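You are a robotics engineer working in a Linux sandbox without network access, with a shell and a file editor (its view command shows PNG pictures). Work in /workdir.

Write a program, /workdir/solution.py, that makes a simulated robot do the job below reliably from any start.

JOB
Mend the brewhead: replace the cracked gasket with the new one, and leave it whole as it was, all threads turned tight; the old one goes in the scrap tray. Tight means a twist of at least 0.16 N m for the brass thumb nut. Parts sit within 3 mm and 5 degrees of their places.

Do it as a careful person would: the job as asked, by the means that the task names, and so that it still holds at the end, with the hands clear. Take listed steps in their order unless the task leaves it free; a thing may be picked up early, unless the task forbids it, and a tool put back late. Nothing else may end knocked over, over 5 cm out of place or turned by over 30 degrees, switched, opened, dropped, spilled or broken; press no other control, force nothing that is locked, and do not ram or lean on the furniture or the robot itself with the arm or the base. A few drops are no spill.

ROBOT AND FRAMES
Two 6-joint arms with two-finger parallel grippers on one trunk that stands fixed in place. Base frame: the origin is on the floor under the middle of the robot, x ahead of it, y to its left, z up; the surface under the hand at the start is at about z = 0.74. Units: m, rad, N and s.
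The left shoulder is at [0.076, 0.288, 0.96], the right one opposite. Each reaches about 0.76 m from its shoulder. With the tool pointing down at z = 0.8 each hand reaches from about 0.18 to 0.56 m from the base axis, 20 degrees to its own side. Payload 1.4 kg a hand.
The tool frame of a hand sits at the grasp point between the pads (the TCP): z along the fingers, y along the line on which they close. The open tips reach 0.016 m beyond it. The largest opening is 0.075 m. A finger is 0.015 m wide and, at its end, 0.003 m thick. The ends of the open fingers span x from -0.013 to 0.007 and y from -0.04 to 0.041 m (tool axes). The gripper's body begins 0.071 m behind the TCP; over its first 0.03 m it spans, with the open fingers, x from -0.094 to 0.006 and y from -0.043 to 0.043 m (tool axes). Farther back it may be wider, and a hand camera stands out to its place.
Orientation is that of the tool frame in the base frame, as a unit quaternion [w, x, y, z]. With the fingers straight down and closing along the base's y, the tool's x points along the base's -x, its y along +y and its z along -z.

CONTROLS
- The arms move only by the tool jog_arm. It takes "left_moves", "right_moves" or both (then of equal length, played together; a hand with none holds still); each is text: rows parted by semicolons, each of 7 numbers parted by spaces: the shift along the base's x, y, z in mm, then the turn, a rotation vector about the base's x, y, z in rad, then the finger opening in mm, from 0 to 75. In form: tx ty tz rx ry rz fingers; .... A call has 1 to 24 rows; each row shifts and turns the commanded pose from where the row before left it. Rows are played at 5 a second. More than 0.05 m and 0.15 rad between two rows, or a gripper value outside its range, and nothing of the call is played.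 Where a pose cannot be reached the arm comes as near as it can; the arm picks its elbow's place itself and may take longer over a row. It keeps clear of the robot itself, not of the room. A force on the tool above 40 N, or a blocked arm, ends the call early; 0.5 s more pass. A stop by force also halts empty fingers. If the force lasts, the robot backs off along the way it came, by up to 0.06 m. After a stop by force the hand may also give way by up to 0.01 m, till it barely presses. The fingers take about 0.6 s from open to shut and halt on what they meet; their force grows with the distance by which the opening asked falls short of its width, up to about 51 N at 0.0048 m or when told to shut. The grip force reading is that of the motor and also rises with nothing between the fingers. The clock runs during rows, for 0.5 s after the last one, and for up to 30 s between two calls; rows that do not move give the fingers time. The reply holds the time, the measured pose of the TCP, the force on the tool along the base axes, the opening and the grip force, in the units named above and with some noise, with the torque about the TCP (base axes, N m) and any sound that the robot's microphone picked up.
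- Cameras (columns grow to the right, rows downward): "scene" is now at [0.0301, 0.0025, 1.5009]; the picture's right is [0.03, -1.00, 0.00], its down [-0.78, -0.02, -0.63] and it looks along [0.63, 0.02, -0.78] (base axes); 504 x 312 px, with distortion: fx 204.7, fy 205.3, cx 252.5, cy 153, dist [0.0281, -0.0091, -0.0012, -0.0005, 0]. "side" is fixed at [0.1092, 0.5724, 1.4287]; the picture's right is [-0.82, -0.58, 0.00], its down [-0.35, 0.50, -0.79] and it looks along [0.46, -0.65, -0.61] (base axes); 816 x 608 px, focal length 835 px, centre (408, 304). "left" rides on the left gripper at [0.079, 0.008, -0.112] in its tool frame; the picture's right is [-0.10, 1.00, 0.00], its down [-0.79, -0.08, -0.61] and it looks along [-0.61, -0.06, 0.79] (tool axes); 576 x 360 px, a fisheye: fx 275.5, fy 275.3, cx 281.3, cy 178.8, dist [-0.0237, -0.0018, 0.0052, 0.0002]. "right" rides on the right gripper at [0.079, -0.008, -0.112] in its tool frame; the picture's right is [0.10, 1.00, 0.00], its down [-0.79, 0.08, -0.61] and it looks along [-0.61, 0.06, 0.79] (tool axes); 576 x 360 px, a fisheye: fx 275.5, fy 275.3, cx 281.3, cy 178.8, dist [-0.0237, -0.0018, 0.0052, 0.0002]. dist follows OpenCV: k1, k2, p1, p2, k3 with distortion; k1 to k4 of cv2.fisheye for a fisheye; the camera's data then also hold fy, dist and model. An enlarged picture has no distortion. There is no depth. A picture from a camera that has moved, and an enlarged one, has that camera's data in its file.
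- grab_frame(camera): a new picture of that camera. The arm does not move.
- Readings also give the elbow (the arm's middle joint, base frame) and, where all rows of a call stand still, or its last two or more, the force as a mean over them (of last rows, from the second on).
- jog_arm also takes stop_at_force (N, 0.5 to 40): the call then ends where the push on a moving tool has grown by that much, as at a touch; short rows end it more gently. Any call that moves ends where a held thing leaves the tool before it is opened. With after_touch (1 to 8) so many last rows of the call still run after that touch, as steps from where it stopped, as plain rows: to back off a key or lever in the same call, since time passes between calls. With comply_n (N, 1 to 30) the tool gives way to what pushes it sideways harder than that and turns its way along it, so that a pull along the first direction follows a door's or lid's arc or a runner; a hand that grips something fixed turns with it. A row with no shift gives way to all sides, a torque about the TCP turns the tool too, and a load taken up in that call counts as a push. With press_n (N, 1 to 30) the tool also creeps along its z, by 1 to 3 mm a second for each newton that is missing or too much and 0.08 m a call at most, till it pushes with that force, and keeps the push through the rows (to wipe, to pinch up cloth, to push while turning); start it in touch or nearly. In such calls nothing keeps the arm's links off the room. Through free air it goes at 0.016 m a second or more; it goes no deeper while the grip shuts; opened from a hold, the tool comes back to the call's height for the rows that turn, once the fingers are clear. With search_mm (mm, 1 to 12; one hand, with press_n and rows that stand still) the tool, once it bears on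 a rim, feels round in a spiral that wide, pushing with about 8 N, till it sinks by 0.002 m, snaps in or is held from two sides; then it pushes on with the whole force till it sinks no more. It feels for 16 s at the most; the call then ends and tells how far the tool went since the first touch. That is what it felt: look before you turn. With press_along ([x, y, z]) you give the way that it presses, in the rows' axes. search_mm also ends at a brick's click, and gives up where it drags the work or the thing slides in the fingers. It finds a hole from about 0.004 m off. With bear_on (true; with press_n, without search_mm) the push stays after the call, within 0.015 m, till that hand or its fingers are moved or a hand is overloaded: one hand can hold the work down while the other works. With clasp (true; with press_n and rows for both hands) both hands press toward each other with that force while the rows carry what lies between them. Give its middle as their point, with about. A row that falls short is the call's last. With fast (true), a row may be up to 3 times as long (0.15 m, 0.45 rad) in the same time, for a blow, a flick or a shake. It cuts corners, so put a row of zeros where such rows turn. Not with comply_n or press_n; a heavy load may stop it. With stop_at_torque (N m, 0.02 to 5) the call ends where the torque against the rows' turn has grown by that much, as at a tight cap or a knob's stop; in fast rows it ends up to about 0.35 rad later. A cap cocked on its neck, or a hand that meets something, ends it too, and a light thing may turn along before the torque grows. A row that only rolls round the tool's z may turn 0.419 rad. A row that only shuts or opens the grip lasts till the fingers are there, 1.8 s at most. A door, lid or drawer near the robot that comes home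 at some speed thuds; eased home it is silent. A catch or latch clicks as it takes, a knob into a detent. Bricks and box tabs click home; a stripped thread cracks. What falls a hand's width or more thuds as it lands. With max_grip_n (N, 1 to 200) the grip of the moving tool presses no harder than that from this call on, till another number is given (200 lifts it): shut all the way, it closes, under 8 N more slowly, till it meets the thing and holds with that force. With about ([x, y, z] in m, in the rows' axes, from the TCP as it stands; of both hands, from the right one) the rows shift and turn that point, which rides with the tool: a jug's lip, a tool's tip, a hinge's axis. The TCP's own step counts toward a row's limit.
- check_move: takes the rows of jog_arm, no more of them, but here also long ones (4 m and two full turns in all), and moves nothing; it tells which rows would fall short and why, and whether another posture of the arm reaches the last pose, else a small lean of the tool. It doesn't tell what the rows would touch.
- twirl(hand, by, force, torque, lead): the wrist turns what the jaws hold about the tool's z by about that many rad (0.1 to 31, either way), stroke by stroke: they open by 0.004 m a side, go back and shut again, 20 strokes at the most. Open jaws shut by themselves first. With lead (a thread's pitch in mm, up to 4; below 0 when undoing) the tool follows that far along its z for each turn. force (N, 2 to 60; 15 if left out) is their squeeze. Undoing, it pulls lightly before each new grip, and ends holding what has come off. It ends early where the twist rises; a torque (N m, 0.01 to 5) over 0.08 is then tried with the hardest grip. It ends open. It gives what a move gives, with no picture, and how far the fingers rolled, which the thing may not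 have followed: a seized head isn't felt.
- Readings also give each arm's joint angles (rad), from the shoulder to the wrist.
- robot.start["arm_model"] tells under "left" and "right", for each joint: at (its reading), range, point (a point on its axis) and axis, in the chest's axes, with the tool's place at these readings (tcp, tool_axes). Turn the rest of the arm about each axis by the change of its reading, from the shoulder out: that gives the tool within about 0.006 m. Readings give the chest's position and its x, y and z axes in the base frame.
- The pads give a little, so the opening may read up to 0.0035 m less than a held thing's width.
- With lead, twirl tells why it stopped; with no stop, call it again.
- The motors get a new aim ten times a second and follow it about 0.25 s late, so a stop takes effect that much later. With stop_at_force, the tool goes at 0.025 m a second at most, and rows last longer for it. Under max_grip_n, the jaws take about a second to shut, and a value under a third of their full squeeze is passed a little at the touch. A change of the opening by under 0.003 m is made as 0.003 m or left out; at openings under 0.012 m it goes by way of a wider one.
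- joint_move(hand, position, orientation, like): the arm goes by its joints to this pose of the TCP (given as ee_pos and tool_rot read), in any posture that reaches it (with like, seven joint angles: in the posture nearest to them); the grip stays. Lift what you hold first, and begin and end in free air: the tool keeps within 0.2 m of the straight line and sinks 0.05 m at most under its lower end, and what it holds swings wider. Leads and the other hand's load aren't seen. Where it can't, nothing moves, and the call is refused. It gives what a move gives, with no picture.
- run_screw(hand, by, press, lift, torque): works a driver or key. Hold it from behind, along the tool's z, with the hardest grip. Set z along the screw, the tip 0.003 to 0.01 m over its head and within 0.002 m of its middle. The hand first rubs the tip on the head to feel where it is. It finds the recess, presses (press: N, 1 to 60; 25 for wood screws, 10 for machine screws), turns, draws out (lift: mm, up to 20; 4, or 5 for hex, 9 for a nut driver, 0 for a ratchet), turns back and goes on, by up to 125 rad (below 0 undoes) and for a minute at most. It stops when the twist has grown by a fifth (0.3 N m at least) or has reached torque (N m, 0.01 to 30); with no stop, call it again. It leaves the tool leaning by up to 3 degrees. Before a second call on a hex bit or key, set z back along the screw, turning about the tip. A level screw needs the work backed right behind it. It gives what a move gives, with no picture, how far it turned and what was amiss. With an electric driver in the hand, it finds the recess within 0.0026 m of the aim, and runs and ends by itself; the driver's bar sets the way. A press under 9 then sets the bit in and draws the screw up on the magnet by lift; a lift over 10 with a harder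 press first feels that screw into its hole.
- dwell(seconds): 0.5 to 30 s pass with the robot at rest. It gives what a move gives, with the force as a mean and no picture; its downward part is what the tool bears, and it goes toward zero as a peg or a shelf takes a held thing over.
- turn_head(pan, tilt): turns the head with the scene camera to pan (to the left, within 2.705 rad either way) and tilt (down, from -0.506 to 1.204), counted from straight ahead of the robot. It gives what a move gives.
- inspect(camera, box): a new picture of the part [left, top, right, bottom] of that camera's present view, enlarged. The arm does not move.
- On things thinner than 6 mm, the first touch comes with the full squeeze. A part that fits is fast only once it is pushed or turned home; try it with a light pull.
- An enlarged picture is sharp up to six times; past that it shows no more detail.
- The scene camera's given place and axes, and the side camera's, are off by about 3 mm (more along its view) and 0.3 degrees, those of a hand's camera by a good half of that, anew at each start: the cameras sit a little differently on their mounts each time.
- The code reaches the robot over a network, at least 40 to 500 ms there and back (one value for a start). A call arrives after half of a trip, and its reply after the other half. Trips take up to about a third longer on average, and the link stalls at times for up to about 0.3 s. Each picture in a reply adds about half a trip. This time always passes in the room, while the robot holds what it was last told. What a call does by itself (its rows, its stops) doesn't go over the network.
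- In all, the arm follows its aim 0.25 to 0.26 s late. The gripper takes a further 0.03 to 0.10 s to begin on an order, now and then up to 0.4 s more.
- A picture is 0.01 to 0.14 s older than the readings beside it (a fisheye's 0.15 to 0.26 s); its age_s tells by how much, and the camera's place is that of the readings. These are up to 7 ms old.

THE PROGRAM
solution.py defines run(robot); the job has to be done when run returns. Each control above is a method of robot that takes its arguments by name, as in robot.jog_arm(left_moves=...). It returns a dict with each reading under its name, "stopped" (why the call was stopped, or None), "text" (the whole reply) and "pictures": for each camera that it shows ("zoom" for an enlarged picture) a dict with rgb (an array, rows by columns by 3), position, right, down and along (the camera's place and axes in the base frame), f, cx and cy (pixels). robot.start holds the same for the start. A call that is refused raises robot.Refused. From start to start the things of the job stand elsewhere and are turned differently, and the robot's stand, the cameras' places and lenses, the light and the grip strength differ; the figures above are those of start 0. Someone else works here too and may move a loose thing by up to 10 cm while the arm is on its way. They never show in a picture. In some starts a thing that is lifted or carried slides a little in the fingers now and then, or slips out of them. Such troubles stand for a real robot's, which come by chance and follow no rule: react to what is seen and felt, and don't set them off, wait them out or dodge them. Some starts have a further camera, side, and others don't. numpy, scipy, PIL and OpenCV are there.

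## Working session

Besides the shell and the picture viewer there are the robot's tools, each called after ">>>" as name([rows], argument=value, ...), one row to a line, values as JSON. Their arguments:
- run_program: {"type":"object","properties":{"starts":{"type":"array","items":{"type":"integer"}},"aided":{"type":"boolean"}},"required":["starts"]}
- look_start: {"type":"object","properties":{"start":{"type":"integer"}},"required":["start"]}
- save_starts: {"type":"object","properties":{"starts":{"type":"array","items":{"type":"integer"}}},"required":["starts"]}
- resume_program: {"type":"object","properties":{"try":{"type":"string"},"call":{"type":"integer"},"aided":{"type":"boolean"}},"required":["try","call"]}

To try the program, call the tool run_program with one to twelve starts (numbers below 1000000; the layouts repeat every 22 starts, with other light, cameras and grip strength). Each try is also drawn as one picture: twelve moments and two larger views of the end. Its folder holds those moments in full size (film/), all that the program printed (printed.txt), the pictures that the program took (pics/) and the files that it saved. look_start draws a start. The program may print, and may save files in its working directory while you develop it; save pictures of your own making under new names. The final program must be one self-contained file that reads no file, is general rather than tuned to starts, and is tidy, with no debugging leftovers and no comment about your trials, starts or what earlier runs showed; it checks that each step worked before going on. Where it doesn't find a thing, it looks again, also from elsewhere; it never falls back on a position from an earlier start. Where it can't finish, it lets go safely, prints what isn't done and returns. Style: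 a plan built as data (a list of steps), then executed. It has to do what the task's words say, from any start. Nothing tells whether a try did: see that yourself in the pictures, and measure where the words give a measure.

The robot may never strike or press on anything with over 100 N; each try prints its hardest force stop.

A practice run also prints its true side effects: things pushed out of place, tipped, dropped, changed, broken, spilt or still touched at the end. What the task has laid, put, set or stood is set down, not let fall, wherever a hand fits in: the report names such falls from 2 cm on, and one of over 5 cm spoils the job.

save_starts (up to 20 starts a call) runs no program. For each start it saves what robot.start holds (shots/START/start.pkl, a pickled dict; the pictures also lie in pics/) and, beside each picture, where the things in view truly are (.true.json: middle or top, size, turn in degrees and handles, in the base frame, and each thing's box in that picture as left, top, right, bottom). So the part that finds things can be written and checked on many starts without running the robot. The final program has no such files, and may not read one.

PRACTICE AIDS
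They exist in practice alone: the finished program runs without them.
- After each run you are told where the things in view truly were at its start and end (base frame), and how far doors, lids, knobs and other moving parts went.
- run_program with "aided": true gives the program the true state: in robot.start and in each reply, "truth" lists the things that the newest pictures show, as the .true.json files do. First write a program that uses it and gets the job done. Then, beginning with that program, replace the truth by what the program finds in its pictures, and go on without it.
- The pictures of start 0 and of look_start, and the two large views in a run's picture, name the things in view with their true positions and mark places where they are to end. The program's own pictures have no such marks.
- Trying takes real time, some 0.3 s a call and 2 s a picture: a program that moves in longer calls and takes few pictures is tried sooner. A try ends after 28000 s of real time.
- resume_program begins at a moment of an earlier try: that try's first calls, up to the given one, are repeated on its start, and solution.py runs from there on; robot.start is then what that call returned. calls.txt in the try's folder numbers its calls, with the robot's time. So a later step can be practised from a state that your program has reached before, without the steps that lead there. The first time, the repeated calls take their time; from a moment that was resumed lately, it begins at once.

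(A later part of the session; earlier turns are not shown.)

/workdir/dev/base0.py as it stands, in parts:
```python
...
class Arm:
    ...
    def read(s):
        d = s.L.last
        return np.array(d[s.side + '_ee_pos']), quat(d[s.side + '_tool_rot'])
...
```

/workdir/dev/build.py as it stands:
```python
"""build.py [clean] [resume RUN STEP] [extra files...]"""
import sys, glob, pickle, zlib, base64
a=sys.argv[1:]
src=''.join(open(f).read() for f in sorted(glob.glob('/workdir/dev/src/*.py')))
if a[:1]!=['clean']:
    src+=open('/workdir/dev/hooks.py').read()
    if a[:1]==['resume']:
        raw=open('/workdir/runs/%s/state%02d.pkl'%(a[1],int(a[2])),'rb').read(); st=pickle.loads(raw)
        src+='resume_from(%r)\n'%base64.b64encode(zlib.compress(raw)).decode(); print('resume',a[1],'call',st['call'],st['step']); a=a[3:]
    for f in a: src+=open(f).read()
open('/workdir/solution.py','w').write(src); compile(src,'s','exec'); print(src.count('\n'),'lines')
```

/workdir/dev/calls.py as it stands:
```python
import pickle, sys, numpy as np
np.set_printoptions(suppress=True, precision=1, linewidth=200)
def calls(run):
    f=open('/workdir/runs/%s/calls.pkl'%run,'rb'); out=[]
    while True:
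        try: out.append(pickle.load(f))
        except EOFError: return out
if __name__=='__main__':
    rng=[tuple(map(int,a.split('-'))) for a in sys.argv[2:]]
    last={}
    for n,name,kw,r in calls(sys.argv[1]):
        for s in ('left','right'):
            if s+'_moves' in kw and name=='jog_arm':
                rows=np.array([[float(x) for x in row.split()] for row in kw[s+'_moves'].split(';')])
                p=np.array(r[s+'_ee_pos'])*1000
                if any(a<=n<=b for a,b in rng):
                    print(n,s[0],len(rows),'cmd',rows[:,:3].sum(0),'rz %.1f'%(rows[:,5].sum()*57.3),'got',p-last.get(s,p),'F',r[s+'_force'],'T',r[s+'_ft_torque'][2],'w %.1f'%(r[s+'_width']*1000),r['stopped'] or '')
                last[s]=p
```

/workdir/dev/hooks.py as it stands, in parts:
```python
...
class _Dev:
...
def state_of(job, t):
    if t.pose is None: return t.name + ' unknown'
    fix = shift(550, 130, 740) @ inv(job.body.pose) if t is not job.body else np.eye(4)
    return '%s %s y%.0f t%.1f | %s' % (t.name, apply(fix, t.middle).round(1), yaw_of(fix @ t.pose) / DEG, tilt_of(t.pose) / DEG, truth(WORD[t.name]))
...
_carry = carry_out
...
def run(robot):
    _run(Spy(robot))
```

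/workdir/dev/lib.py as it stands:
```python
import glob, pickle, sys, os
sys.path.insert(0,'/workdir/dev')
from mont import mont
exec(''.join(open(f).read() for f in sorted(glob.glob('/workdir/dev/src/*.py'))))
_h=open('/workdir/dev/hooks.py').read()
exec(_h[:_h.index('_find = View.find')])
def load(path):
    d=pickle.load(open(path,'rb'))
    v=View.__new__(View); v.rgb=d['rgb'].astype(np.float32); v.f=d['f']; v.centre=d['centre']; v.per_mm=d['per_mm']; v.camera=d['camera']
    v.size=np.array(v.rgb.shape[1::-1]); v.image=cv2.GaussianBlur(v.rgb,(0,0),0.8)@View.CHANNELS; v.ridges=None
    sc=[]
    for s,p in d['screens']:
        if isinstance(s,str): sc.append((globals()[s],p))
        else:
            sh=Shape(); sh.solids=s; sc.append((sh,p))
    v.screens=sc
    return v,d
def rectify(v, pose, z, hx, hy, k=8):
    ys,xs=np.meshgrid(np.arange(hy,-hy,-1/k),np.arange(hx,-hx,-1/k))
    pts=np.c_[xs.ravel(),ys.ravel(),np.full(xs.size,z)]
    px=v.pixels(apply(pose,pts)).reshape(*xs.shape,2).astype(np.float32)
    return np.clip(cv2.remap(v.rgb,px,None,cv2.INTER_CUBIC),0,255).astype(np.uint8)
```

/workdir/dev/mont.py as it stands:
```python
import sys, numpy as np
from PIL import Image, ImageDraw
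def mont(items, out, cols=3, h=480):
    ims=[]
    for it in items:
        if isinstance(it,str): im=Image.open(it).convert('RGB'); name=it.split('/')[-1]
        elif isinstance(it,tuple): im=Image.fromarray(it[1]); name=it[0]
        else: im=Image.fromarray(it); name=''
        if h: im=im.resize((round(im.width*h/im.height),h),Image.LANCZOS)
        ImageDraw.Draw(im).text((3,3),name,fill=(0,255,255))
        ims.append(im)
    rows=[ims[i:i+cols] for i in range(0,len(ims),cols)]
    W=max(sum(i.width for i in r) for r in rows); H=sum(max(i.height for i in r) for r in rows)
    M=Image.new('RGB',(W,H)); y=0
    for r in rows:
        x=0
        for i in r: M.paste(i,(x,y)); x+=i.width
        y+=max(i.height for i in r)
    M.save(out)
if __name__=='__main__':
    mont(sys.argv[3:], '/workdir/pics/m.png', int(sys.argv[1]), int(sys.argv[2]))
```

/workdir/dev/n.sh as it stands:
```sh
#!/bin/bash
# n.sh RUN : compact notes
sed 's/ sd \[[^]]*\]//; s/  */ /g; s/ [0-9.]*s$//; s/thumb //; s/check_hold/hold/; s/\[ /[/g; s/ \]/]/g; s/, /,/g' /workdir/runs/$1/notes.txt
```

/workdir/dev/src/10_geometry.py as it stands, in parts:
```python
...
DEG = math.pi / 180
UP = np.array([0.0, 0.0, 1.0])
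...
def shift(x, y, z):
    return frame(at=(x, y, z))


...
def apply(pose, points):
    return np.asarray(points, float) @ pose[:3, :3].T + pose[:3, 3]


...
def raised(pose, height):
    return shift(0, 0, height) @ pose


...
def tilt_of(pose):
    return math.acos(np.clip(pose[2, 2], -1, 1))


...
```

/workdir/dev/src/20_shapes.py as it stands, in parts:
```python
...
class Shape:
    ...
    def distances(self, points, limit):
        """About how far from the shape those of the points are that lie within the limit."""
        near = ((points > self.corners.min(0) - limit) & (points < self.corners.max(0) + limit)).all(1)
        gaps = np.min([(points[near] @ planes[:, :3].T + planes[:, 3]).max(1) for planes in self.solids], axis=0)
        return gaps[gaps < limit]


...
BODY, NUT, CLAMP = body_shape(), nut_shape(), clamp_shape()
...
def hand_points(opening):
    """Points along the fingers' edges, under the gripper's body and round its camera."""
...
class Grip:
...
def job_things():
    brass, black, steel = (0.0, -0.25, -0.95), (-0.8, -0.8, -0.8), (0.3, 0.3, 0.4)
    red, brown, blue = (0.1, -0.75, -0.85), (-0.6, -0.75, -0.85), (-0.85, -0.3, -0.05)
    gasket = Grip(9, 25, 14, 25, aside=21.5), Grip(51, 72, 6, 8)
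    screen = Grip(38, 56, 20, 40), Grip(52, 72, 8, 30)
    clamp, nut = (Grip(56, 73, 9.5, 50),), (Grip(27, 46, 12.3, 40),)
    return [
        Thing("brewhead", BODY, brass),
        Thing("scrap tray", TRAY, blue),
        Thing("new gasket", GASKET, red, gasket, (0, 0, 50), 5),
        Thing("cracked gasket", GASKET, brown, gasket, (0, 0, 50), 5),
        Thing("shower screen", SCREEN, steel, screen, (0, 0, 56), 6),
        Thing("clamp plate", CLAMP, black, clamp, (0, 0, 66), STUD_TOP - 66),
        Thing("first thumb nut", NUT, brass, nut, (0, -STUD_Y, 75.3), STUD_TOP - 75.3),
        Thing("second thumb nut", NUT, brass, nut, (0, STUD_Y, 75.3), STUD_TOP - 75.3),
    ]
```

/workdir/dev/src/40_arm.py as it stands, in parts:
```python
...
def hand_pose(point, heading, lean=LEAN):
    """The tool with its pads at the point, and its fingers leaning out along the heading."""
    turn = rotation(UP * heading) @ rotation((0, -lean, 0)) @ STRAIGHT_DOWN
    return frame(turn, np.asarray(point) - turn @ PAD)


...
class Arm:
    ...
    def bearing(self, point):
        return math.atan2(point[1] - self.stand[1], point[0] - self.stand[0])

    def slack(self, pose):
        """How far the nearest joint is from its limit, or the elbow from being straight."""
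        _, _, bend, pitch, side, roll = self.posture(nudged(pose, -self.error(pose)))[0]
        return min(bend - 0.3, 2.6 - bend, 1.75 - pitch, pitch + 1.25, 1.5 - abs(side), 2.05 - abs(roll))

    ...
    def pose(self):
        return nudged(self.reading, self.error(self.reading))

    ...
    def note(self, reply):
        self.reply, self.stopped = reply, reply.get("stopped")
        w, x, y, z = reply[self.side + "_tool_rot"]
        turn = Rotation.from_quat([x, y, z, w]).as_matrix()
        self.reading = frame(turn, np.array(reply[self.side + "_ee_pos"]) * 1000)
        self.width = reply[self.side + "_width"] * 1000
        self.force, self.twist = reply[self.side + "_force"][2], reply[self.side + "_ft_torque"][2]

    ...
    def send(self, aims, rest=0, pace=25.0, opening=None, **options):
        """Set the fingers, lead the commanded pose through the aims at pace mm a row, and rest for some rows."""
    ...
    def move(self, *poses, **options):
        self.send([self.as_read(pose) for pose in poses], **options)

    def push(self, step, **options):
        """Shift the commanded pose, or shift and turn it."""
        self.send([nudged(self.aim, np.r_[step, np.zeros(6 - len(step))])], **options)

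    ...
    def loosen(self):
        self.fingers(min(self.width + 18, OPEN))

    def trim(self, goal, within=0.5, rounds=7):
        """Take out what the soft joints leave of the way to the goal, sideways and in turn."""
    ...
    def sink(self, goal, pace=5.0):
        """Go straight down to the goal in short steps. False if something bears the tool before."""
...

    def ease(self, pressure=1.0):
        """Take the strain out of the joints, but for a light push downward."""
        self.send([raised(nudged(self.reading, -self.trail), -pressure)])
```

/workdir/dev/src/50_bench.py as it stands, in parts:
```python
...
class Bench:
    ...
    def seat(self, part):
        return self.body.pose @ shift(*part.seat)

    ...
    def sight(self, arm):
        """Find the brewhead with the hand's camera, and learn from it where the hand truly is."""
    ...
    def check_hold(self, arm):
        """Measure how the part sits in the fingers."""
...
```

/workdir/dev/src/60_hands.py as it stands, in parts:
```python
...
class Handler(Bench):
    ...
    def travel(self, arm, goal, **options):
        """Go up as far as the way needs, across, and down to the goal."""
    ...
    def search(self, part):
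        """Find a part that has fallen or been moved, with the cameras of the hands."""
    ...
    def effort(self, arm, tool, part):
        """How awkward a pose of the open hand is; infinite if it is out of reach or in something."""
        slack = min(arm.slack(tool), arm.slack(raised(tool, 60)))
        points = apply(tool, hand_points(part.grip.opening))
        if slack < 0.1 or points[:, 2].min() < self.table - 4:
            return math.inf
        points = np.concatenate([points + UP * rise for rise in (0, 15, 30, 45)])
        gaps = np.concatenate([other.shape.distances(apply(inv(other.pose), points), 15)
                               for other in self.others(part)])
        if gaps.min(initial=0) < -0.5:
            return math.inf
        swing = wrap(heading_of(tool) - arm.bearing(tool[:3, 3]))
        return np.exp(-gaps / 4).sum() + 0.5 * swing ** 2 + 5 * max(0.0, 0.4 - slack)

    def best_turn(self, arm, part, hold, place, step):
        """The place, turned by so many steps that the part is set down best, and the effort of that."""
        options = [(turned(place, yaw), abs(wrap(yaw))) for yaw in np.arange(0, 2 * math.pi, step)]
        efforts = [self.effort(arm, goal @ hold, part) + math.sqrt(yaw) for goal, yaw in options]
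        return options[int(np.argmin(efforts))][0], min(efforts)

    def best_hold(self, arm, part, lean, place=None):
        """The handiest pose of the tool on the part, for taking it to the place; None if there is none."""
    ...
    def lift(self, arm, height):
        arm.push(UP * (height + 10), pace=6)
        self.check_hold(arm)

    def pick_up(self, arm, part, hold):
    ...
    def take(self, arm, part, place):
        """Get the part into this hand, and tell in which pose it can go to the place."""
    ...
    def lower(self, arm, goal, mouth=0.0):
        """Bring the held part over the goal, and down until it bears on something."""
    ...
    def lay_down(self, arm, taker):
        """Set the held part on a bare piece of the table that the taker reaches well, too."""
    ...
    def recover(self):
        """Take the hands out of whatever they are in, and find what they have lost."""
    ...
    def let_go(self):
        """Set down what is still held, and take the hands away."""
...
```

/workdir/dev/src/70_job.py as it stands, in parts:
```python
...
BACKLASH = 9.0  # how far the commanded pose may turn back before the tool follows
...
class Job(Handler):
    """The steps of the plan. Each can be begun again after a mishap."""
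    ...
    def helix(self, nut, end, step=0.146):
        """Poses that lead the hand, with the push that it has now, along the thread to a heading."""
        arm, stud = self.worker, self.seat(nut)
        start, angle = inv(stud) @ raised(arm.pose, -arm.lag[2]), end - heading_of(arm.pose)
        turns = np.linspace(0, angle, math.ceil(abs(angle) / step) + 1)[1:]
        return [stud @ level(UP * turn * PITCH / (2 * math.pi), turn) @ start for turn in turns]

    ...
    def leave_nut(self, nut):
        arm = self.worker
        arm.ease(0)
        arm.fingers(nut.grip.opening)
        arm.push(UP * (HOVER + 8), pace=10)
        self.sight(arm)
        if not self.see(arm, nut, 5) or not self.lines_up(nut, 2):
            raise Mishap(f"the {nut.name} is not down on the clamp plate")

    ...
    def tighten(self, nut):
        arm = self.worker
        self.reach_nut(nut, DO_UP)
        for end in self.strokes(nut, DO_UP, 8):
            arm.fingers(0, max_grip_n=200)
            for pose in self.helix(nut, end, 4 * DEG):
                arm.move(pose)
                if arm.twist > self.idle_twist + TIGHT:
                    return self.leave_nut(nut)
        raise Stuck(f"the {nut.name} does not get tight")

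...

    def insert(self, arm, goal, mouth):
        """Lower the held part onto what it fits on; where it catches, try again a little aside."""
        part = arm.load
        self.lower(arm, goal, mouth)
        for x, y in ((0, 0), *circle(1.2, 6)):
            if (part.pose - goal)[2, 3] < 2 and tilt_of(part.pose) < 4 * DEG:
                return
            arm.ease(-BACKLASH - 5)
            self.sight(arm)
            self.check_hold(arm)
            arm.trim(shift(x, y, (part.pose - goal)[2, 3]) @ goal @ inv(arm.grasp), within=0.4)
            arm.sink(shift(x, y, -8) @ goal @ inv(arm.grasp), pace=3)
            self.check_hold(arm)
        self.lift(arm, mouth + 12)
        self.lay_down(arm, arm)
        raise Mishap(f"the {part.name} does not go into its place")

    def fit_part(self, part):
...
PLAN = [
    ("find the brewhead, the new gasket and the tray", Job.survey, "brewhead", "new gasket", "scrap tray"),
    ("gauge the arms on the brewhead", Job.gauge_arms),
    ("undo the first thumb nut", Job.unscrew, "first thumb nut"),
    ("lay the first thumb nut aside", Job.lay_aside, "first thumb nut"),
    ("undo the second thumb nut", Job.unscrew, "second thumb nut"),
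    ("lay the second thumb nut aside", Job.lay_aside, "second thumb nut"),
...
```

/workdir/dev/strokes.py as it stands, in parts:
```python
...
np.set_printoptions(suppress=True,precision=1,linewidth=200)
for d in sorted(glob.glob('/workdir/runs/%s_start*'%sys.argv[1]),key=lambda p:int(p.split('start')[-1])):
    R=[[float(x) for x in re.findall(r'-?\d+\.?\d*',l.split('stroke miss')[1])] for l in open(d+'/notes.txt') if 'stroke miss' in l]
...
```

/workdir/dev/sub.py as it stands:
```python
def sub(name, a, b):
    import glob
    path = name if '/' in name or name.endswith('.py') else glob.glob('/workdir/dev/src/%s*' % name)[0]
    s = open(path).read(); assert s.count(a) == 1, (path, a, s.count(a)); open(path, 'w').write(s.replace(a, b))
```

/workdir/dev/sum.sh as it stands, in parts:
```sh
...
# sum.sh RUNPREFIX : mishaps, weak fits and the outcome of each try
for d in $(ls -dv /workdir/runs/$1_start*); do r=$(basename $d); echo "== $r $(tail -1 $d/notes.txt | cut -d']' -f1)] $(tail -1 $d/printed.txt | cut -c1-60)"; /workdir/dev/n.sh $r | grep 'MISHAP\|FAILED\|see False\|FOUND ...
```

```bash
cd /workdir && python3 dev/calls.py 013_start9 326-331 | cut -c1-120; dev/n.sh 013_start9 | sed -n '/MISHAP/,$p' | grep 'see\|hold w' | head -3 | cut -c1-130; cat > dev/off.py <<'E'
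exec(open('/workdir/dev/lib.py').read())
from calls import calls
def job_at(run, step):
    st=pickle.load(open('/workdir/runs/%s/state%02d.pkl'%(run,step),'rb'))
    class R: pass
    r=R(); r.start=dict(st['start'],pictures={a['side']:a['lens'] for a in st['arms']})
    j=Job(r)
    def fill(o,d):
        for k,v in d.items(): setattr(o,k,j.things[v[1]] if isinstance(v,tuple) and len(v)==2 and isinstance(v[0],str) and v[0]=='THING' else v)
    fill(j,st['job'])
    for a,d in zip(j.arms,st['arms']): fill(a,d)
    for n,d in st['things'].items(): fill(j.things[n],d)
    return j
E
cat > /tmp/a.py <<'E'
exec(open('/workdir/dev/off.py').read())
j=job_at('013_start1',9); a=j.arms[0]; p=j.things['new gasket']
for op in (25,19):
  for aside in (21.5,-21.5):
    out=[]
    for h in range(-110,91,10):
        t=j.seat(p)@hand_pose(UP*14,h*DEG)@shift(0,aside,0); pts=apply(t,hand_points(op)); pts=np.concatenate([pts+UP*r for r in (0,15,30,45)])
        loc=apply(inv(j.body.pose),pts); loc=loc[loc[:,2]>57]
        out.append('%d:%.0f/%.1f'%(h,BODY.distances(loc[abs(loc[:,1])>28],15).min(initial=15),a.slack(t)))
    print(op,aside,' '.join(out))
print(BODY.distances(apply(hand_pose(UP*14,0.9)@shift(0,21.5,0),hand_points(25)),15).min())
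E
python3 /tmp/a.py;  dev/n.sh 013_start7 | sed -n '/STEP 10/,/MISHAP/p' | grep 'see\|hold\|sink' | sed -n '6,15p' | sed 's/ trail.*//' | cut -c1-130; dev/n.sh 013_start7 | sed -n '/STEP 9/,/STEP 10/p' | grep 'see' | tail -1
```

```text
326 l 1 cmd [-0.2 -0.5 -3. ] rz 0.0 got [-0.2 -1.4 -3.2] F [0.8, -0.5, 0.8] T -0.01 w 26.4 
327 l 1 cmd [-0.   0.3 -0.7] rz 0.0 got [ 0.   1.4 -1.3] F [-4.3, 1.5, 1.7] T 0.01 w 26.4 
328 l 2 cmd [0. 0. 0.] rz 0.0 got [ 1.6 -0.1  2.1] F [5.3, -1.5, 0.4] T -0.05 w 7.5 stopped in row 1 (left hand): the fo
329 l 2 cmd [0. 0. 0.] rz 0.0 got [ 0.4  0.9 -0.3] F [1.0, -0.1, -0.3] T 0.01 w 25.5 
330 l 7 cmd [ 0.  0. 56.] rz 0.0 got [-1.7  0.8 49.7] F [-0.6, 0.1, -1.5] T 0.04 w 25.5 
[334 629s] see True cracked gasket [550.6 130.3 795.3] y0 t0.0 | [550,130,796] y-94.0 t0
[343 639s] hold w 8.7 cracked gasket [550.5 130.3 795.4] y0 t0.2 | [550,130,796] y-96.0 t0
[345 641s] hold w 7.0 cracked gasket [546.8 131.9 809.6] y-0 t4.2 | [546,131,810] y-95.0 t4
25 21.5 -110:15/-0.3 -100:15/0.0 -90:15/0.2 -80:15/0.4 -70:15/0.5 -60:15/0.6 -50:10/0.7 -40:6/0.8 -30:3/0.8 -20:-1/0.9 -10:0/0.9 0:5/0.9 10:1/0.9 20:-1/0.9 30:6/0.8 40:10/0.8 50:11/0.7 60:15/0.5 70:15/0.4 80:15/0.2 90:15/0.0
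25 -21.5 -110:15/0.4 -100:15/0.5 -90:15/0.7 -80:15/0.8 -70:15/0.8 -60:15/0.9 -50:11/0.9 -40:10/0.9 -30:6/0.9 -20:-1/0.9 -10:1/0.8 0:5/0.8 10:0/0.7 20:-1/0.6 30:3/0.5 40:6/0.4 50:10/0.2 60:15/0.0 70:15/-0.3 80:15/-0.3 90:15/-0.3
19 21.5 -110:15/-0.3 -100:15/0.0 -90:15/0.2 -80:15/0.4 -70:15/0.5 -60:14/0.6 -50:10/0.7 -40:6/0.8 -30:4/0.8 -20:-2/0.9 -10:2/0.9 0:8/0.9 10:4/0.9 20:0/0.9 30:4/0.8 40:11/0.8 50:14/0.7 60:15/0.5 70:15/0.4 80:15/0.2 90:15/0.0
19 -21.5 -110:15/0.4 -100:15/0.5 -90:15/0.7 -80:15/0.8 -70:15/0.8 -60:15/0.9 -50:14/0.9 -40:11/0.9 -30:4/0.9 -20:0/0.9 -10:4/0.8 0:8/0.8 10:2/0.7 20:-2/0.6 30:4/0.5 40:6/0.4 50:10/0.2 60:14/0.0 70:15/-0.3 80:15/-0.3 90:15/-0.3
-14.331608020855288
[574 853s] hold w 36.4 shower screen [549.3 131.1 834.9] y0 t0.3 | [549,130,834] y-90.0 t0
[581 860s] sink True [-0.4 0.5 -0.9 0.1 -0.2 0.1] pressure 0.0 F -0.8 idle -0.8
[583 860s] hold w 36.4 shower screen [549.6 130.3 818.4] y-0 t0.3 | [550,130,818] y-90.0 t0
[588 866s] sink False [0.1 -1.8 11.3 0. -0.4 -0.1] pressure 4.0 F 6.2 idle -0.5
[589 866s] hold w 36.4 shower screen [550.7 129.5 810.4] y-0 t0.7 | [551,129,811] y-90.0 t1
[592 867s] hold w 36.4 shower screen [547.1 131. 812.9] y-0 t1.3 | [547,131,813] y-90.0 t0
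[600 875s] sink False [1.1 -0. 11.7 -0.2 -0.5 0.] pressure 4.97 F 4.6 idle -0.5
[601 875s] hold w 36.4 shower screen [551.2 130. 811.] y0 t0.9 | [551,130,811] y-90.0 t2
[604 877s] hold w 36.4 shower screen [546.7 132. 817.] y0 t0.9 | [547,131,816] y-90.0 t1
[615 887s] sink False [0.3 -0.3 13.2 -0.1 -0.1 -0.] pressure 5.27 F 4.9 idle -0.5
[557 832s] see True new gasket [550.2 129.4 796.] y0 t0.0 | [551,130,796] y-100.0 t0
```

```bash
cd /workdir && for s in 2 7 8 9 11; do echo "$s: $(dev/n.sh 013_start$s | sed -n '/STEP 9/,/STEP 14/p' | grep -A2 'sink False' | grep 'hold w.*\[5[45]' | sed 's/.* w [0-9.]* \([a-z]*\) [a-z]* \[\([^]]*\)\] y[-0-9]* t\([0-9.]*\).*/\1 \2 t\3;/' | tr '\n' ' ')"; done; n=$(dev/n.sh 013_start7 | grep -m1 MISHAP | sed 's/^\[\([0-9]*\).*/\1/'); python3 dev/calls.py 013_start7 585-590 | cut -c1-110; python3 dev/mont.py 3 300 runs/013_start7/f0589*.jpg runs/013_start7/f0601*.jpg runs/013_start7/f0557*.jpg
```

```text
2: new 549.7 130.2 795.2 t0.0; shower 550.7 130. 811. t1.0; shower 550.7 129.2 807. t0.5; clamp 549.6 128.9 809.9 t0.2; first 549.1 84.3 831.4 t0.7; second 549.9 176.5 830.7 t0.2; 
7: new 550.3 130. 795.4 t0.2; shower 550.7 129.5 810.4 t0.7; shower 551.2 130. 811. t0.9; shower 551.4 129.7 812. t0.7; shower 551. 130.5 810.4 t0.9; shower 550.5 130.6 811.3 t1.6; shower 550.6 129.7 811.3 t1.1; shower 550. 128.9 810.4 t0.1; shower 552.4 128.1 810.6 t1.2; shower 549.8 129.6 809.6 t0.6; shower 550.9 129.3 811.1 t0.7; shower 551.5 130.1 811.5 t0.3; shower 551.6 130.6 811.9 t0.5; shower 550.6 129.7 806.7 t0.3; clamp 550.1 130.3 810.3 t0.2; first 550. 84.2 831.8 t0.5; second 550.2 175.6 830.9 t0.3; 
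8: new 550.8 129.6 795.5 t0.4; shower 551.2 129.1 806.5 t0.5; clamp 549.9 129.7 810. t0.3; first 550.7 84.7 831.2 t0.2; second 550.6 176.4 831. t0.5; 
9: new 550.1 130. 795.5 t0.4; shower 551. 129.5 806.9 t0.4; clamp 550.2 129.9 810.3 t0.0; first 549.3 84.4 838.5 t0.3; first 550.9 84.2 839.3 t0.7; first 551.9 83.4 839.4 t0.6; first 551.8 85.2 839.5 t0.9; first 550.2 85. 839.4 t0.4; first 549.1 84.3 831.3 t0.6; second 550. 175.8 831. t0.3; 
11: new 550. 130.5 795.4 t0.2; shower 550.6 130.2 810.5 t1.3; shower 550.4 130.2 811.2 t0.4; shower 551.2 130.7 811.2 t0.3; shower 551.1 130.8 811. t0.7; shower 551.1 130.6 806.8 t0.6; clamp 549.9 130.3 809.9 t0.1; first 549.8 83. 830.7 t0.5; second 549.9 175.7 831.3 t0.1; 
585 l 1 cmd [ 0.2 -0.  -3. ] rz 0.0 got [ 0.1 -1.1 -2.9] F [-2.8, 1.8, 0.8] T 0.01 w 36.4 
586 l 1 cmd [ 0.1  0.6 -3. ] rz 0.0 got [ 1.1  0.5 -2.9] F [0.1, -0.3, -0.5] T 0.04 w 36.4 
587 l 1 cmd [-0.5  0.3 -3. ] rz 0.0 got [ 0.1  0.9 -1.3] F [4.3, -0.2, 2.3] T 0.02 w 36.4 
588 l 1 cmd [-0.6 -0.2 -3. ] rz 0.0 got [-0.8 -2.2 -0.7] F [3.2, 0.1, 6.2] T -0.07 w 36.4 
590 l 1 cmd [ 0.7  0.2 18.6] rz -0.0 got [-3.   2.8  3.5] F [4.1, -1.9, -1.2] T 0.0 w 36.4 
```

View /workdir/pics/m.png

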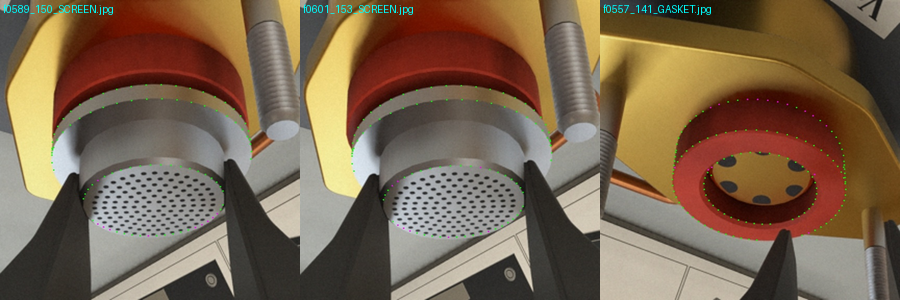

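```bash
cd /workdir/dev && python3 - <<'E'
from sub import sub
sub('20','Grip(9, 25, 14, 25, aside=21.5)','Grip(9, 25, 15.2, 25, aside=21.5)')
sub('60','for rise in (0, 15, 30, 45)','for rise in (3, 15, 30, 45)')
sub('40','''    def ease(''','''    def wiggle(self):
        """Press down lightly, and lead the commanded pose round in a spiral."""
        centre, shares = raised(self.aim, self.pressure - 8), np.linspace(0, 1, 33)
        spiral = (1.5 + 4.5 * shares) * np.exp(8j * math.pi * shares)
        self.send([shift(point.real, point.imag, 0) @ centre for point in (*spiral, 0)])

    def ease(''')
sub('70','''        arm.ease(0)
''','')
sub('70','self.helix(nut, end, 4 * DEG)','self.helix(nut, end, 2.5 * DEG)')
s=open('src/70_job.py').read()
a=s.index('    def insert('); b=s.index('        self.lift(arm, mouth + 12)')
s=s[:a]+'''    def insert(self, arm, goal, mouth):
        """Lower the held part onto what it fits on; where it catches, wiggle it or aim anew."""
        part = arm.load
        self.lower(arm, goal, mouth)
        for attempt in range(8):
            if (part.pose - goal)[2, 3] < 1.8 and tilt_of(part.pose) < 4 * DEG:
                return
            if attempt % 2:
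                arm.ease(-BACKLASH - 6)
                self.sight(arm)
                self.check_hold(arm)
                arm.trim(raised(goal, (part.pose - goal)[2, 3]) @ inv(arm.grasp), within=0.4)
            else:
                arm.wiggle()
            arm.sink(raised(goal, -8) @ inv(arm.grasp), pace=3)
            self.check_hold(arm)
'''+s[b:]
open('src/70_job.py','w').write(s)
E
cat > exp_drop.py <<'E'
import random
def fetch(job, part): job.take(job.worker, part, job.seat(part))
Job.fetch = fetch
def drop(self, name, kind):
    arm = self.worker; rnd = random.Random(int(self.body.pose[0, 3] * 1000) + _Dev.n); part = self.things[name]
    _carry(self, ('fetch', fetch, name))
    if kind == 'flip':
        self.lay_down(arm, arm)
        hold = next(h for h in (self.best_hold(arm, part, l * DEG) for l in (-33, -20, -5)) if h is not None)
        self.pick_up(arm, part, hold); arm.push(UP * 120)
        p = (480, 300, self.table + 170); b = arm.bearing(p)
        self.travel(arm, hand_pose(p, b, 30 * DEG)); arm.move(hand_pose(p, b, 100 * DEG))
    else:
        goal = shift(-rnd.uniform(0, 60), rnd.uniform(-15, 15), part.mouth + 20) @ self.seat(part)
        goal[2, 3] = max(goal[2, 3], self.table + 105)
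        self.travel(arm, self.best_turn(arm, part, inv(arm.grasp), goal, part.shape.period or 10 * DEG)[0] @ inv(arm.grasp))
    arm.loosen(); arm.push(UP * 20); note('DROPPED', name, kind)
    if kind == 'flip': arm.move(hand_pose(p, b, 25 * DEG))
    self.recover()
def drops(self, part):
    try:
        for kind in KINDS[part.name]:
            try: drop(self, part.name, kind)
            except Mishap: self.recover()
        _carry(self, ('fetch', fetch, part.name)); note('FETCHED', state_of(self, part))
        _carry(self, ('aside', Job.lay_aside, part.name))
    except Stuck as e:
        note('FAILED', part.name, repr(e)); self.let_go()
Job.drops = drops
N1, N2, CL, SC, CG, NG = 'first thumb nut', 'second thumb nut', 'clamp plate', 'shower screen', 'cracked gasket', 'new gasket'
KINDS = {N1: ['fall', 'fall'], N2: ['fall'], CL: ['fall', 'fall'], SC: ['fall', 'fall', 'flip'], CG: ['fall', 'fall']}
PLAN[2:] = [('u1', Job.unscrew, N1), ('d1', Job.drops, N1), ('u2', Job.unscrew, N2), ('d2', Job.drops, N2), ('d3', Job.drops, CL), ('d4', Job.drops, SC), ('d5', Job.drops, CG)]
_print = print
def print(*a, **k):
    if k: _print(*a, **k)
E
python3 build.py exp_drop.py
```

```text
1624 lines
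```

>>> run_program(starts=[22,25,27,28,32], aided=true)

```text
start 22: the program ran to its end; ended at 928 s after 574 calls; force stops 2, the hardest at 41 N; side effects: none; picture: runs/014_start22/film.png
truly, at the start (base frame, m): new gasket middle [0.496, -0.061, 0.746], turned -95.0 degrees; shower screen middle [0.55, 0.13, 0.807], turned -90.0 degrees; black clamp plate middle [0.55, 0.13, 0.81], turned -90.0 degrees; brass thumb nut middle [0.55, 0.176, 0.824], turned -90.0 degrees; brass thumb nut middle [0.55, 0.084, 0.824], turned -90.0 degrees; cracked gasket middle [0.55, 0.13, 0.796], turned -90.0 degrees; scrap tray top [0.55, -0.19, 0.744], turned -90.0 degrees; scrap tray middle [0.55, -0.19, 0.752], turned -90.0 degrees; leaflet middle [0.715, 0.12, 0.873], turned -91.0 degrees
truly, at the end (base frame, m):

start 25: the program ran to its end; ended at 980 s after 613 calls; force stops 0; side effects: none; picture: runs/014_start25/film.png
truly, at the start (base frame, m): new gasket middle [0.457, -0.047, 0.746], turned -113.0 degrees; shower screen middle [0.55, 0.13, 0.807], turned -90.0 degrees; black clamp plate middle [0.55, 0.13, 0.81], turned -90.0 degrees; brass thumb nut middle [0.55, 0.176, 0.824], turned -90.0 degrees; brass thumb nut middle [0.55, 0.084, 0.824], turned -90.0 degrees; cracked gasket middle [0.55, 0.13, 0.796], turned -90.0 degrees; scrap tray top [0.55, -0.19, 0.744], turned -90.0 degrees; scrap tray middle [0.55, -0.19, 0.752], turned -90.0 degrees
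truly, at the end (base frame, m): new gasket middle [0.457, -0.047, 0.746], turned -113.0 degrees; shower screen middle [0.483, 0.21, 0.752], turned -10.0 degrees; black clamp plate middle [0.425, 0.132, 0.753], turned -74.0 degrees; brass thumb nut middle [0.322, 0.232, 0.748], turned 141.0 degrees; brass thumb nut middle [0.39, 0.119, 0.748], turned 95.0 degrees; cracked gasket middle [0.549, 0.13, 0.796], turned -91.0 degrees; scrap tray top [0.55, -0.19, 0.744], turned -90.0 degrees; scrap tray middle [0.55, -0.19, 0.752], turned -90.0 degrees

start 27: the program ran to its end; ended at 1167 s after 602 calls; force stops 0; side effects: none; picture: runs/014_start27/film.png
truly, at the start (base frame, m): new gasket middle [0.484, -0.087, 0.746], turned -85.0 degrees; shower screen middle [0.55, 0.13, 0.807], turned -90.0 degrees; black clamp plate middle [0.55, 0.13, 0.81], turned -90.0 degrees; brass thumb nut middle [0.55, 0.176, 0.824], turned -90.0 degrees; brass thumb nut middle [0.55, 0.084, 0.824], turned -90.0 degrees; cracked gasket middle [0.55, 0.13, 0.796], turned -90.0 degrees; scrap tray top [0.55, -0.19, 0.744], turned -90.0 degrees; scrap tray middle [0.55, -0.19, 0.752], turned -90.0 degrees
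truly, at the end (base frame, m): new gasket middle [0.484, -0.087, 0.746], turned -85.0 degrees; shower screen middle [0.405, -0.004, 0.751], turned 130.0 degrees; black clamp plate middle [0.384, 0.245, 0.744], turned -90.0 degrees; brass thumb nut middle [0.522, 0.186, 0.756], turned -23.0 degrees; brass thumb nut middle [0.395, 0.129, 0.748], turned -7.0 degrees; cracked gasket middle [0.549, 0.13, 0.796], turned -91.0 degrees; scrap tray top [0.55, -0.19, 0.744], turned -90.0 degrees; scrap tray middle [0.55, -0.19, 0.752], turned -90.0 degrees

start 28: the program ran to its end; ended at 1160 s after 725 calls; force stops 0; side effects: none; picture: runs/014_start28/film.png
truly, at the start (base frame, m): new gasket middle [0.502, -0.051, 0.746], turned -111.0 degrees; shower screen middle [0.55, 0.13, 0.807], turned -90.0 degrees; black clamp plate middle [0.55, 0.13, 0.81], turned -90.0 degrees; brass thumb nut middle [0.55, 0.176, 0.824], turned -90.0 degrees; brass thumb nut middle [0.55, 0.084, 0.824], turned -90.0 degrees; cracked gasket middle [0.55, 0.13, 0.796], turned -90.0 degrees; scrap tray top [0.55, -0.19, 0.744], turned -90.0 degrees; scrap tray middle [0.55, -0.19, 0.752], turned -90.0 degrees
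truly, at the end (base frame, m): new gasket middle [0.502, -0.051, 0.746], turned -111.0 degrees; shower screen middle [0.384, 0.214, 0.751], turned 127.0 degrees; black clamp plate middle [0.462, 0.141, 0.744], turned -81.0 degrees; brass thumb nut middle [0.475, 0.308, 0.748], turned 127.0 degrees; brass thumb nut middle [0.395, 0.129, 0.748], turned -126.0 degrees; cracked gasket middle [0.432, 0.151, 0.753], turned -106.0 degrees; scrap tray top [0.55, -0.19, 0.744], turned -90.0 degrees; scrap tray middle [0.55, -0.19, 0.752], turned -90.0 degrees

start 32: the program ran to its end; ended at 1069 s after 563 calls; force stops 0; side effects: none; picture: runs/014_start32/film.png
truly, at the start (base frame, m): new gasket middle [0.501, -0.032, 0.746], turned -66.0 degrees; shower screen middle [0.55, 0.13, 0.807], turned -90.0 degrees; black clamp plate middle [0.55, 0.13, 0.81], turned -90.0 degrees; brass thumb nut middle [0.55, 0.176, 0.824], turned -90.0 degrees; brass thumb nut middle [0.55, 0.084, 0.824], turned -90.0 degrees; cracked gasket middle [0.55, 0.13, 0.796], turned -90.0 degrees; scrap tray top [0.55, -0.19, 0.744], turned -90.0 degrees; scrap tray middle [0.55, -0.19, 0.752], turned -90.0 degrees
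truly, at the end (base frame, m): new gasket middle [0.501, -0.032, 0.746], turned -66.0 degrees; shower screen middle [0.224, 0.38, 0.751], turned 171.0 degrees; black clamp plate middle [0.393, 0.255, 0.744], turned 90.0 degrees; brass thumb nut middle [0.538, 0.281, 0.753], turned 129.0 degrees; brass thumb nut middle [0.378, 0.131, 0.748], turned -83.0 degrees; cracked gasket middle [0.55, 0.131, 0.796], turned -91.0 degrees; scrap tray top [0.55, -0.19, 0.744], turned -90.0 degrees; scrap tray middle [0.55, -0.19, 0.752], turned -90.0 degrees
```

```bash
cd /workdir && cat > dev/drops.py <<'E'
import sys,re,glob,subprocess
for d in sorted(glob.glob('/workdir/runs/%s_start*'%sys.argv[1])):
    r=d.split('/')[-1]; out=[]; sc=[]
    for l in subprocess.run(['/workdir/dev/n.sh',r],capture_output=True,text=True).stdout.split('\n'):
        n=l[1:].split(' ')[0]
        m=re.search(r'find f\d+_\d+_(?!BODY)\w+ score ([\d.]+)',l)
        if m: sc.append(m.group(1)[1:])
        if ' see ' in l or ' hold ' in l or ' spot ' in l: sc=[]
        if 'DROPPED' in l: out.append('\n DROP '+l.split('DROPPED ')[1].replace('first ','').replace('second ','').replace(' fall','').replace('shower ','').replace('cracked ','').replace(' plate',''))
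        elif 'FOUND' in l:
            m=re.search(r'\[([-\d. ]+)\] y\S+ t([\d.]+) \| ?(.*)',l.split('FOUND')[1]); p=[float(x) for x in m.group(1).split()]
            T=[([int(x) for x in a.split(',')],t) for a,t in re.findall(r'\[([-\d,]+)\] y\S+ t(\d+)',m.group(3))] or [([0,0,0],'?')]
            e,q,t=min((sum((a-b)**2 for a,b in zip(p,q))**.5,q,t) for q,t in T)
            out.append('%s:%s %s t%s/%.0f e%.0f;'%(n,''.join(sc),str(q).replace(' ',''),t,float(m.group(2)),e)); sc=[]
        elif 'MISHAP' in l: out.append('%s M(%s)'%(n,' '.join(l.split('MISHAP ')[1].split('):')[-1].split(';')[0].replace('the ','').split()[:5])))
        elif 'FAILED' in l: out.append('%s %s FAIL(%s)'%(n,''.join(sc),l.split('Stuck')[-1][2:24]))
        elif 'FETCHED' in l: out.append('OK')
    print('==',r,' '.join(out))
E
python3 dev/drops.py 014; cat runs/014_start22/printed.txt | tail -3 | cut -c1-200
```

```text
== 014_start22 
 DROP nut 128:.96 [0,0,0] t?/0 e1006; 
 DROP nut 154:.93 [0,0,0] t?/0 e1006; OK 171 M(force on tool passed its) 178:.95 [0,0,0] t?/0 e1006; 204 M(force on tool passed its) 208 M(held thing left tool) 215:.97 [0,0,0] t?/0 e1006; 234 M(held thing left tool) 251:.56.89 [0,0,0] t?/0 e869; 
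 DROP nut 385:.86 [395,128,748] t180/41 e167; 385  FAIL(no hand can get at the) 
 DROP clamp 423:.42.93 [0,0,0] t?/0 e872; 
 DROP clamp 495:.42.86 [317,264,744] t180/0 e3; OK 525 M(something lies where clamp plate) 
 DROP screen 573:.77 [0,0,0] t?/129 e978; 573  FAIL(no hand can get at the) 574  FAIL(no hand can get at the)
== 014_start25 
 DROP nut 128:.87 [550,176,824] t0/0 e1; 
 DROP nut 152:.91 [550,176,824] t0/0 e1; OK 170 M(held thing left tool) 187:.51.86 [276,125,753] t90/90 e1; 226:.99 [398,122,748] t0/0 e1; 
 DROP nut 313:.76 [398,122,748] t0/41 e163; 322:.77 [398,122,748] t0/41 e164; 322 M(second nut was not where) 331:.78 [398,122,748] t0/44 e162; 331 M(second nut was not where) 340:.76 [398,122,748] t0/41 e164; 340 M(second nut was not where) 349:.72 [398,122,748] t0/95 e164; 349 M(second nut was not where) 358:.78 [398,122,748] t0/89 e163; 358 M(second nut was not where) 367:.76 [398,122,748] t0/41 e164; 367 M(second nut was not where) 367  FAIL(no hand can get at the) 
 DROP clamp 403:.45.70 [417,98,755] t157/23 e2; 
 DROP clamp 440:.43.77 [430,130,753] t19/19 e0; 453 M(fingers met something above clamp) 470 M(fingers met something above clamp) 485 M(fingers met something above clamp) 499 M(fingers met something above clamp) 514 M(fingers met something above clamp) 530 M(fingers met something above clamp) 542 M(fingers met something above clamp) 553 M(fingers met something above clamp) 553  FAIL(8 tries have failed')) 
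 DROP screen 585:.92 [551,130,807] t0/0 e2; 
 DROP screen 612:.74 [483,210,752] t4/126 e113; 612  FAIL(no hand can get at the) 613  FAIL(no hand can get at the)
== 014_start27 
 DROP nut 139:.96 [550,176,824] t0/0 e0; 
 DROP nut 167:.94 [550,176,824] t0/0 e0; OK 185 M(held thing left tool) 202:.52.00 [394,111,748] t0/0 e1; 
 DROP nut 322:.78 [518,185,756] t0/87 e92; 331:.85 [518,185,756] t0/155 e91; 331 M(second nut was not where) 331  FAIL(no hand can get at the) 
 DROP clamp 367:.40.93 [321,139,744] t0/0 e1; 
 DROP clamp 403:.37.81 [482,147,749] t10/8 e1; 414 M(fingers met something above clamp) 425 M(fingers met something above clamp) 437 M(fingers met something above clamp) OK 
 DROP screen 529:.72 [405,-4,751] t180/169 e201; 538:.70 [405,-4,751] t180/170 e200; 538 M(shower screen was not where) 547:.74 [405,-4,751] t180/170 e200; 547 M(shower screen was not where) 556:.71 [405,-4,751] t180/169 e201; 556 M(shower screen was not where) 565:.77 [405,-4,751] t180/170 e201; 565 M(shower screen was not where) 574:.73 [405,-4,751] t180/170 e201; 574 M(shower screen was not where) 583:.76 [405,-4,751] t180/170 e201; 583 M(shower screen was not where) 592:.71 [405,-4,751] t180/170 e201; 592 M(shower screen was not where) 601:.74 [405,-4,751] t180/170 e201; 601 M(shower screen was not where) 601  FAIL(8 tries have failed')) 602  FAIL(no hand can get at the)
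== 014_start28 
 DROP nut 128:.91 [550,176,824] t0/0 e0; 
 DROP nut 153:.93 [550,176,824] t0/0 e0; OK 171 M(held thing left tool) 188:.52.89 [366,128,753] t90/90 e2; 224:.00 [395,129,748] t0/0 e1; 
 DROP nut 311:.74 [395,129,748] t0/17 e167; 324:.76 [395,129,748] t0/40 e162; 324 M(second nut was not where) 333:.70 [395,129,748] t0/84 e166; 333 M(second nut was not where) 333  FAIL(no hand can get at the) 
 DROP clamp 372:.40.70 [481,134,749] t10/9 e0; 372  FAIL(no hand can get at the) 
 DROP screen 400:.90 [542,131,812] t15/15 e2; 
 DROP screen 461:.74 [446,62,751] t0/170 e131; 480:.57.94 [446,62,751] t0/0 e2; 480 M(shower screen was not where) 
 DROP screen flip 619:.14.07.23.51.39.10.18.65.59.26.68 [641,273,751] t180/180 e1; 667:.28.94 [370,162,751] t0/0 e1; OK 
 DROP gasket 724:.68 [432,151,753] t164/44 e174; 724  FAIL(no hand can get at the)
== 014_start32 
 DROP nut 126:.95 [550,176,824] t0/0 e1; 
 DROP nut 152:.95 [550,176,824] t0/0 e0; OK 171 M(held thing left tool) 178:.95 [463,151,748] t0/0 e0; 
 DROP nut 299:.74 [538,281,753] t90/38 e162; 308:.75 [538,281,753] t90/176 e166; 308 M(second nut was not where) 323 M(fingers met something above second) 335 M(fingers met something above second) 350 M(fingers met something above second) 360:.78 [538,281,753] t90/91 e163; 360 M(second nut was not where) 360  FAIL(no hand can get at the) 
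 DROP clamp 396:.43.86 [442,128,744] t180/0 e2; 
 DROP clamp 431:.41.77 [0,0,0] t?/0 e834; OK 
 DROP screen 490:.76 [224,380,751] t0/169 e412; 499:.70 [224,380,751] t0/4 e412; 499 M(shower screen was not where) 508:.70 [224,380,751] t0/169 e411; 508 M(shower screen was not where) 517:.71 [224,380,751] t0/169 e412; 517 M(shower screen was not where) 526:.68 [224,380,751] t0/169 e411; 526 M(shower screen was not where) 535:.68 [224,380,751] t0/169 e411; 535 M(shower screen was not where) 544:.69 [224,380,751] t0/4 e413; 544 M(shower screen was not where) 553:.68 [224,380,751] t0/169 e411; 553 M(shower screen was not where) 562:.70 [224,380,751] t0/169 e411; 562 M(shower screen was not where) 562  FAIL(8 tries have failed')) 563  FAIL(no hand can get at the)
```

```bash
cd /workdir && dev/n.sh 014_start25 | sed -n '/STEP 3/,/MISHAP/p' | grep 'hold w\|DROPP\|FOUND\|MISH' | sed 's/\[550,176,824\] y-90.0 t0//' | cut -c1-110; f() { ls runs/014_start$1/f0$2_*_$3.jpg | tail -1; }; python3 dev/mont.py 4 250 $(f 25 313 NUT) $(f 27 331 NUT) $(f 27 529 SCREEN) $(f 28 724 GASKET) $(f 32 396 CLAMP) $(f 27 367 CLAMP) $(f 28 372 CLAMP) $(f 28 619 SCREEN)
```

```text
[121 259s] DROPPED first nut fall
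[128 267s] search FOUND first nut [550.4 176.1 823.3] y-50 t0.0 |  [276,125,753] y-152.0 t90
[140 283s] hold w 26.1 first nut [549.4 176.4 824.1] y-50 t0.6 |  [276,125,753] y-152.0 t90
[142 286s] hold w 26.1 first nut [548.2 176.8 825.5] y-50 t0.7 |  [276,125,753] y-152.0 t90
[145 291s] DROPPED first nut fall
[152 299s] search FOUND first nut [550.5 176.3 823.6] y-0 t0.0 | [550,176,824] y-43.0 t0 [276,125,753] y-152.0
[166 316s] hold w 26.9 first nut [549.5 176. 824.1] y-0 t0.3 | [550,176,824] y-43.0 t0 [276,125,753] y-152.0 t
[168 319s] hold w 26.9 first nut [548.7 176. 825.5] y-0 t0.3 | [550,176,824] y-43.0 t0 [276,125,753] y-152.0 t
[170 322s] MISHAP stopped in row 8 (left hand): the held thing left the tool; the commanded pose is now the me
```

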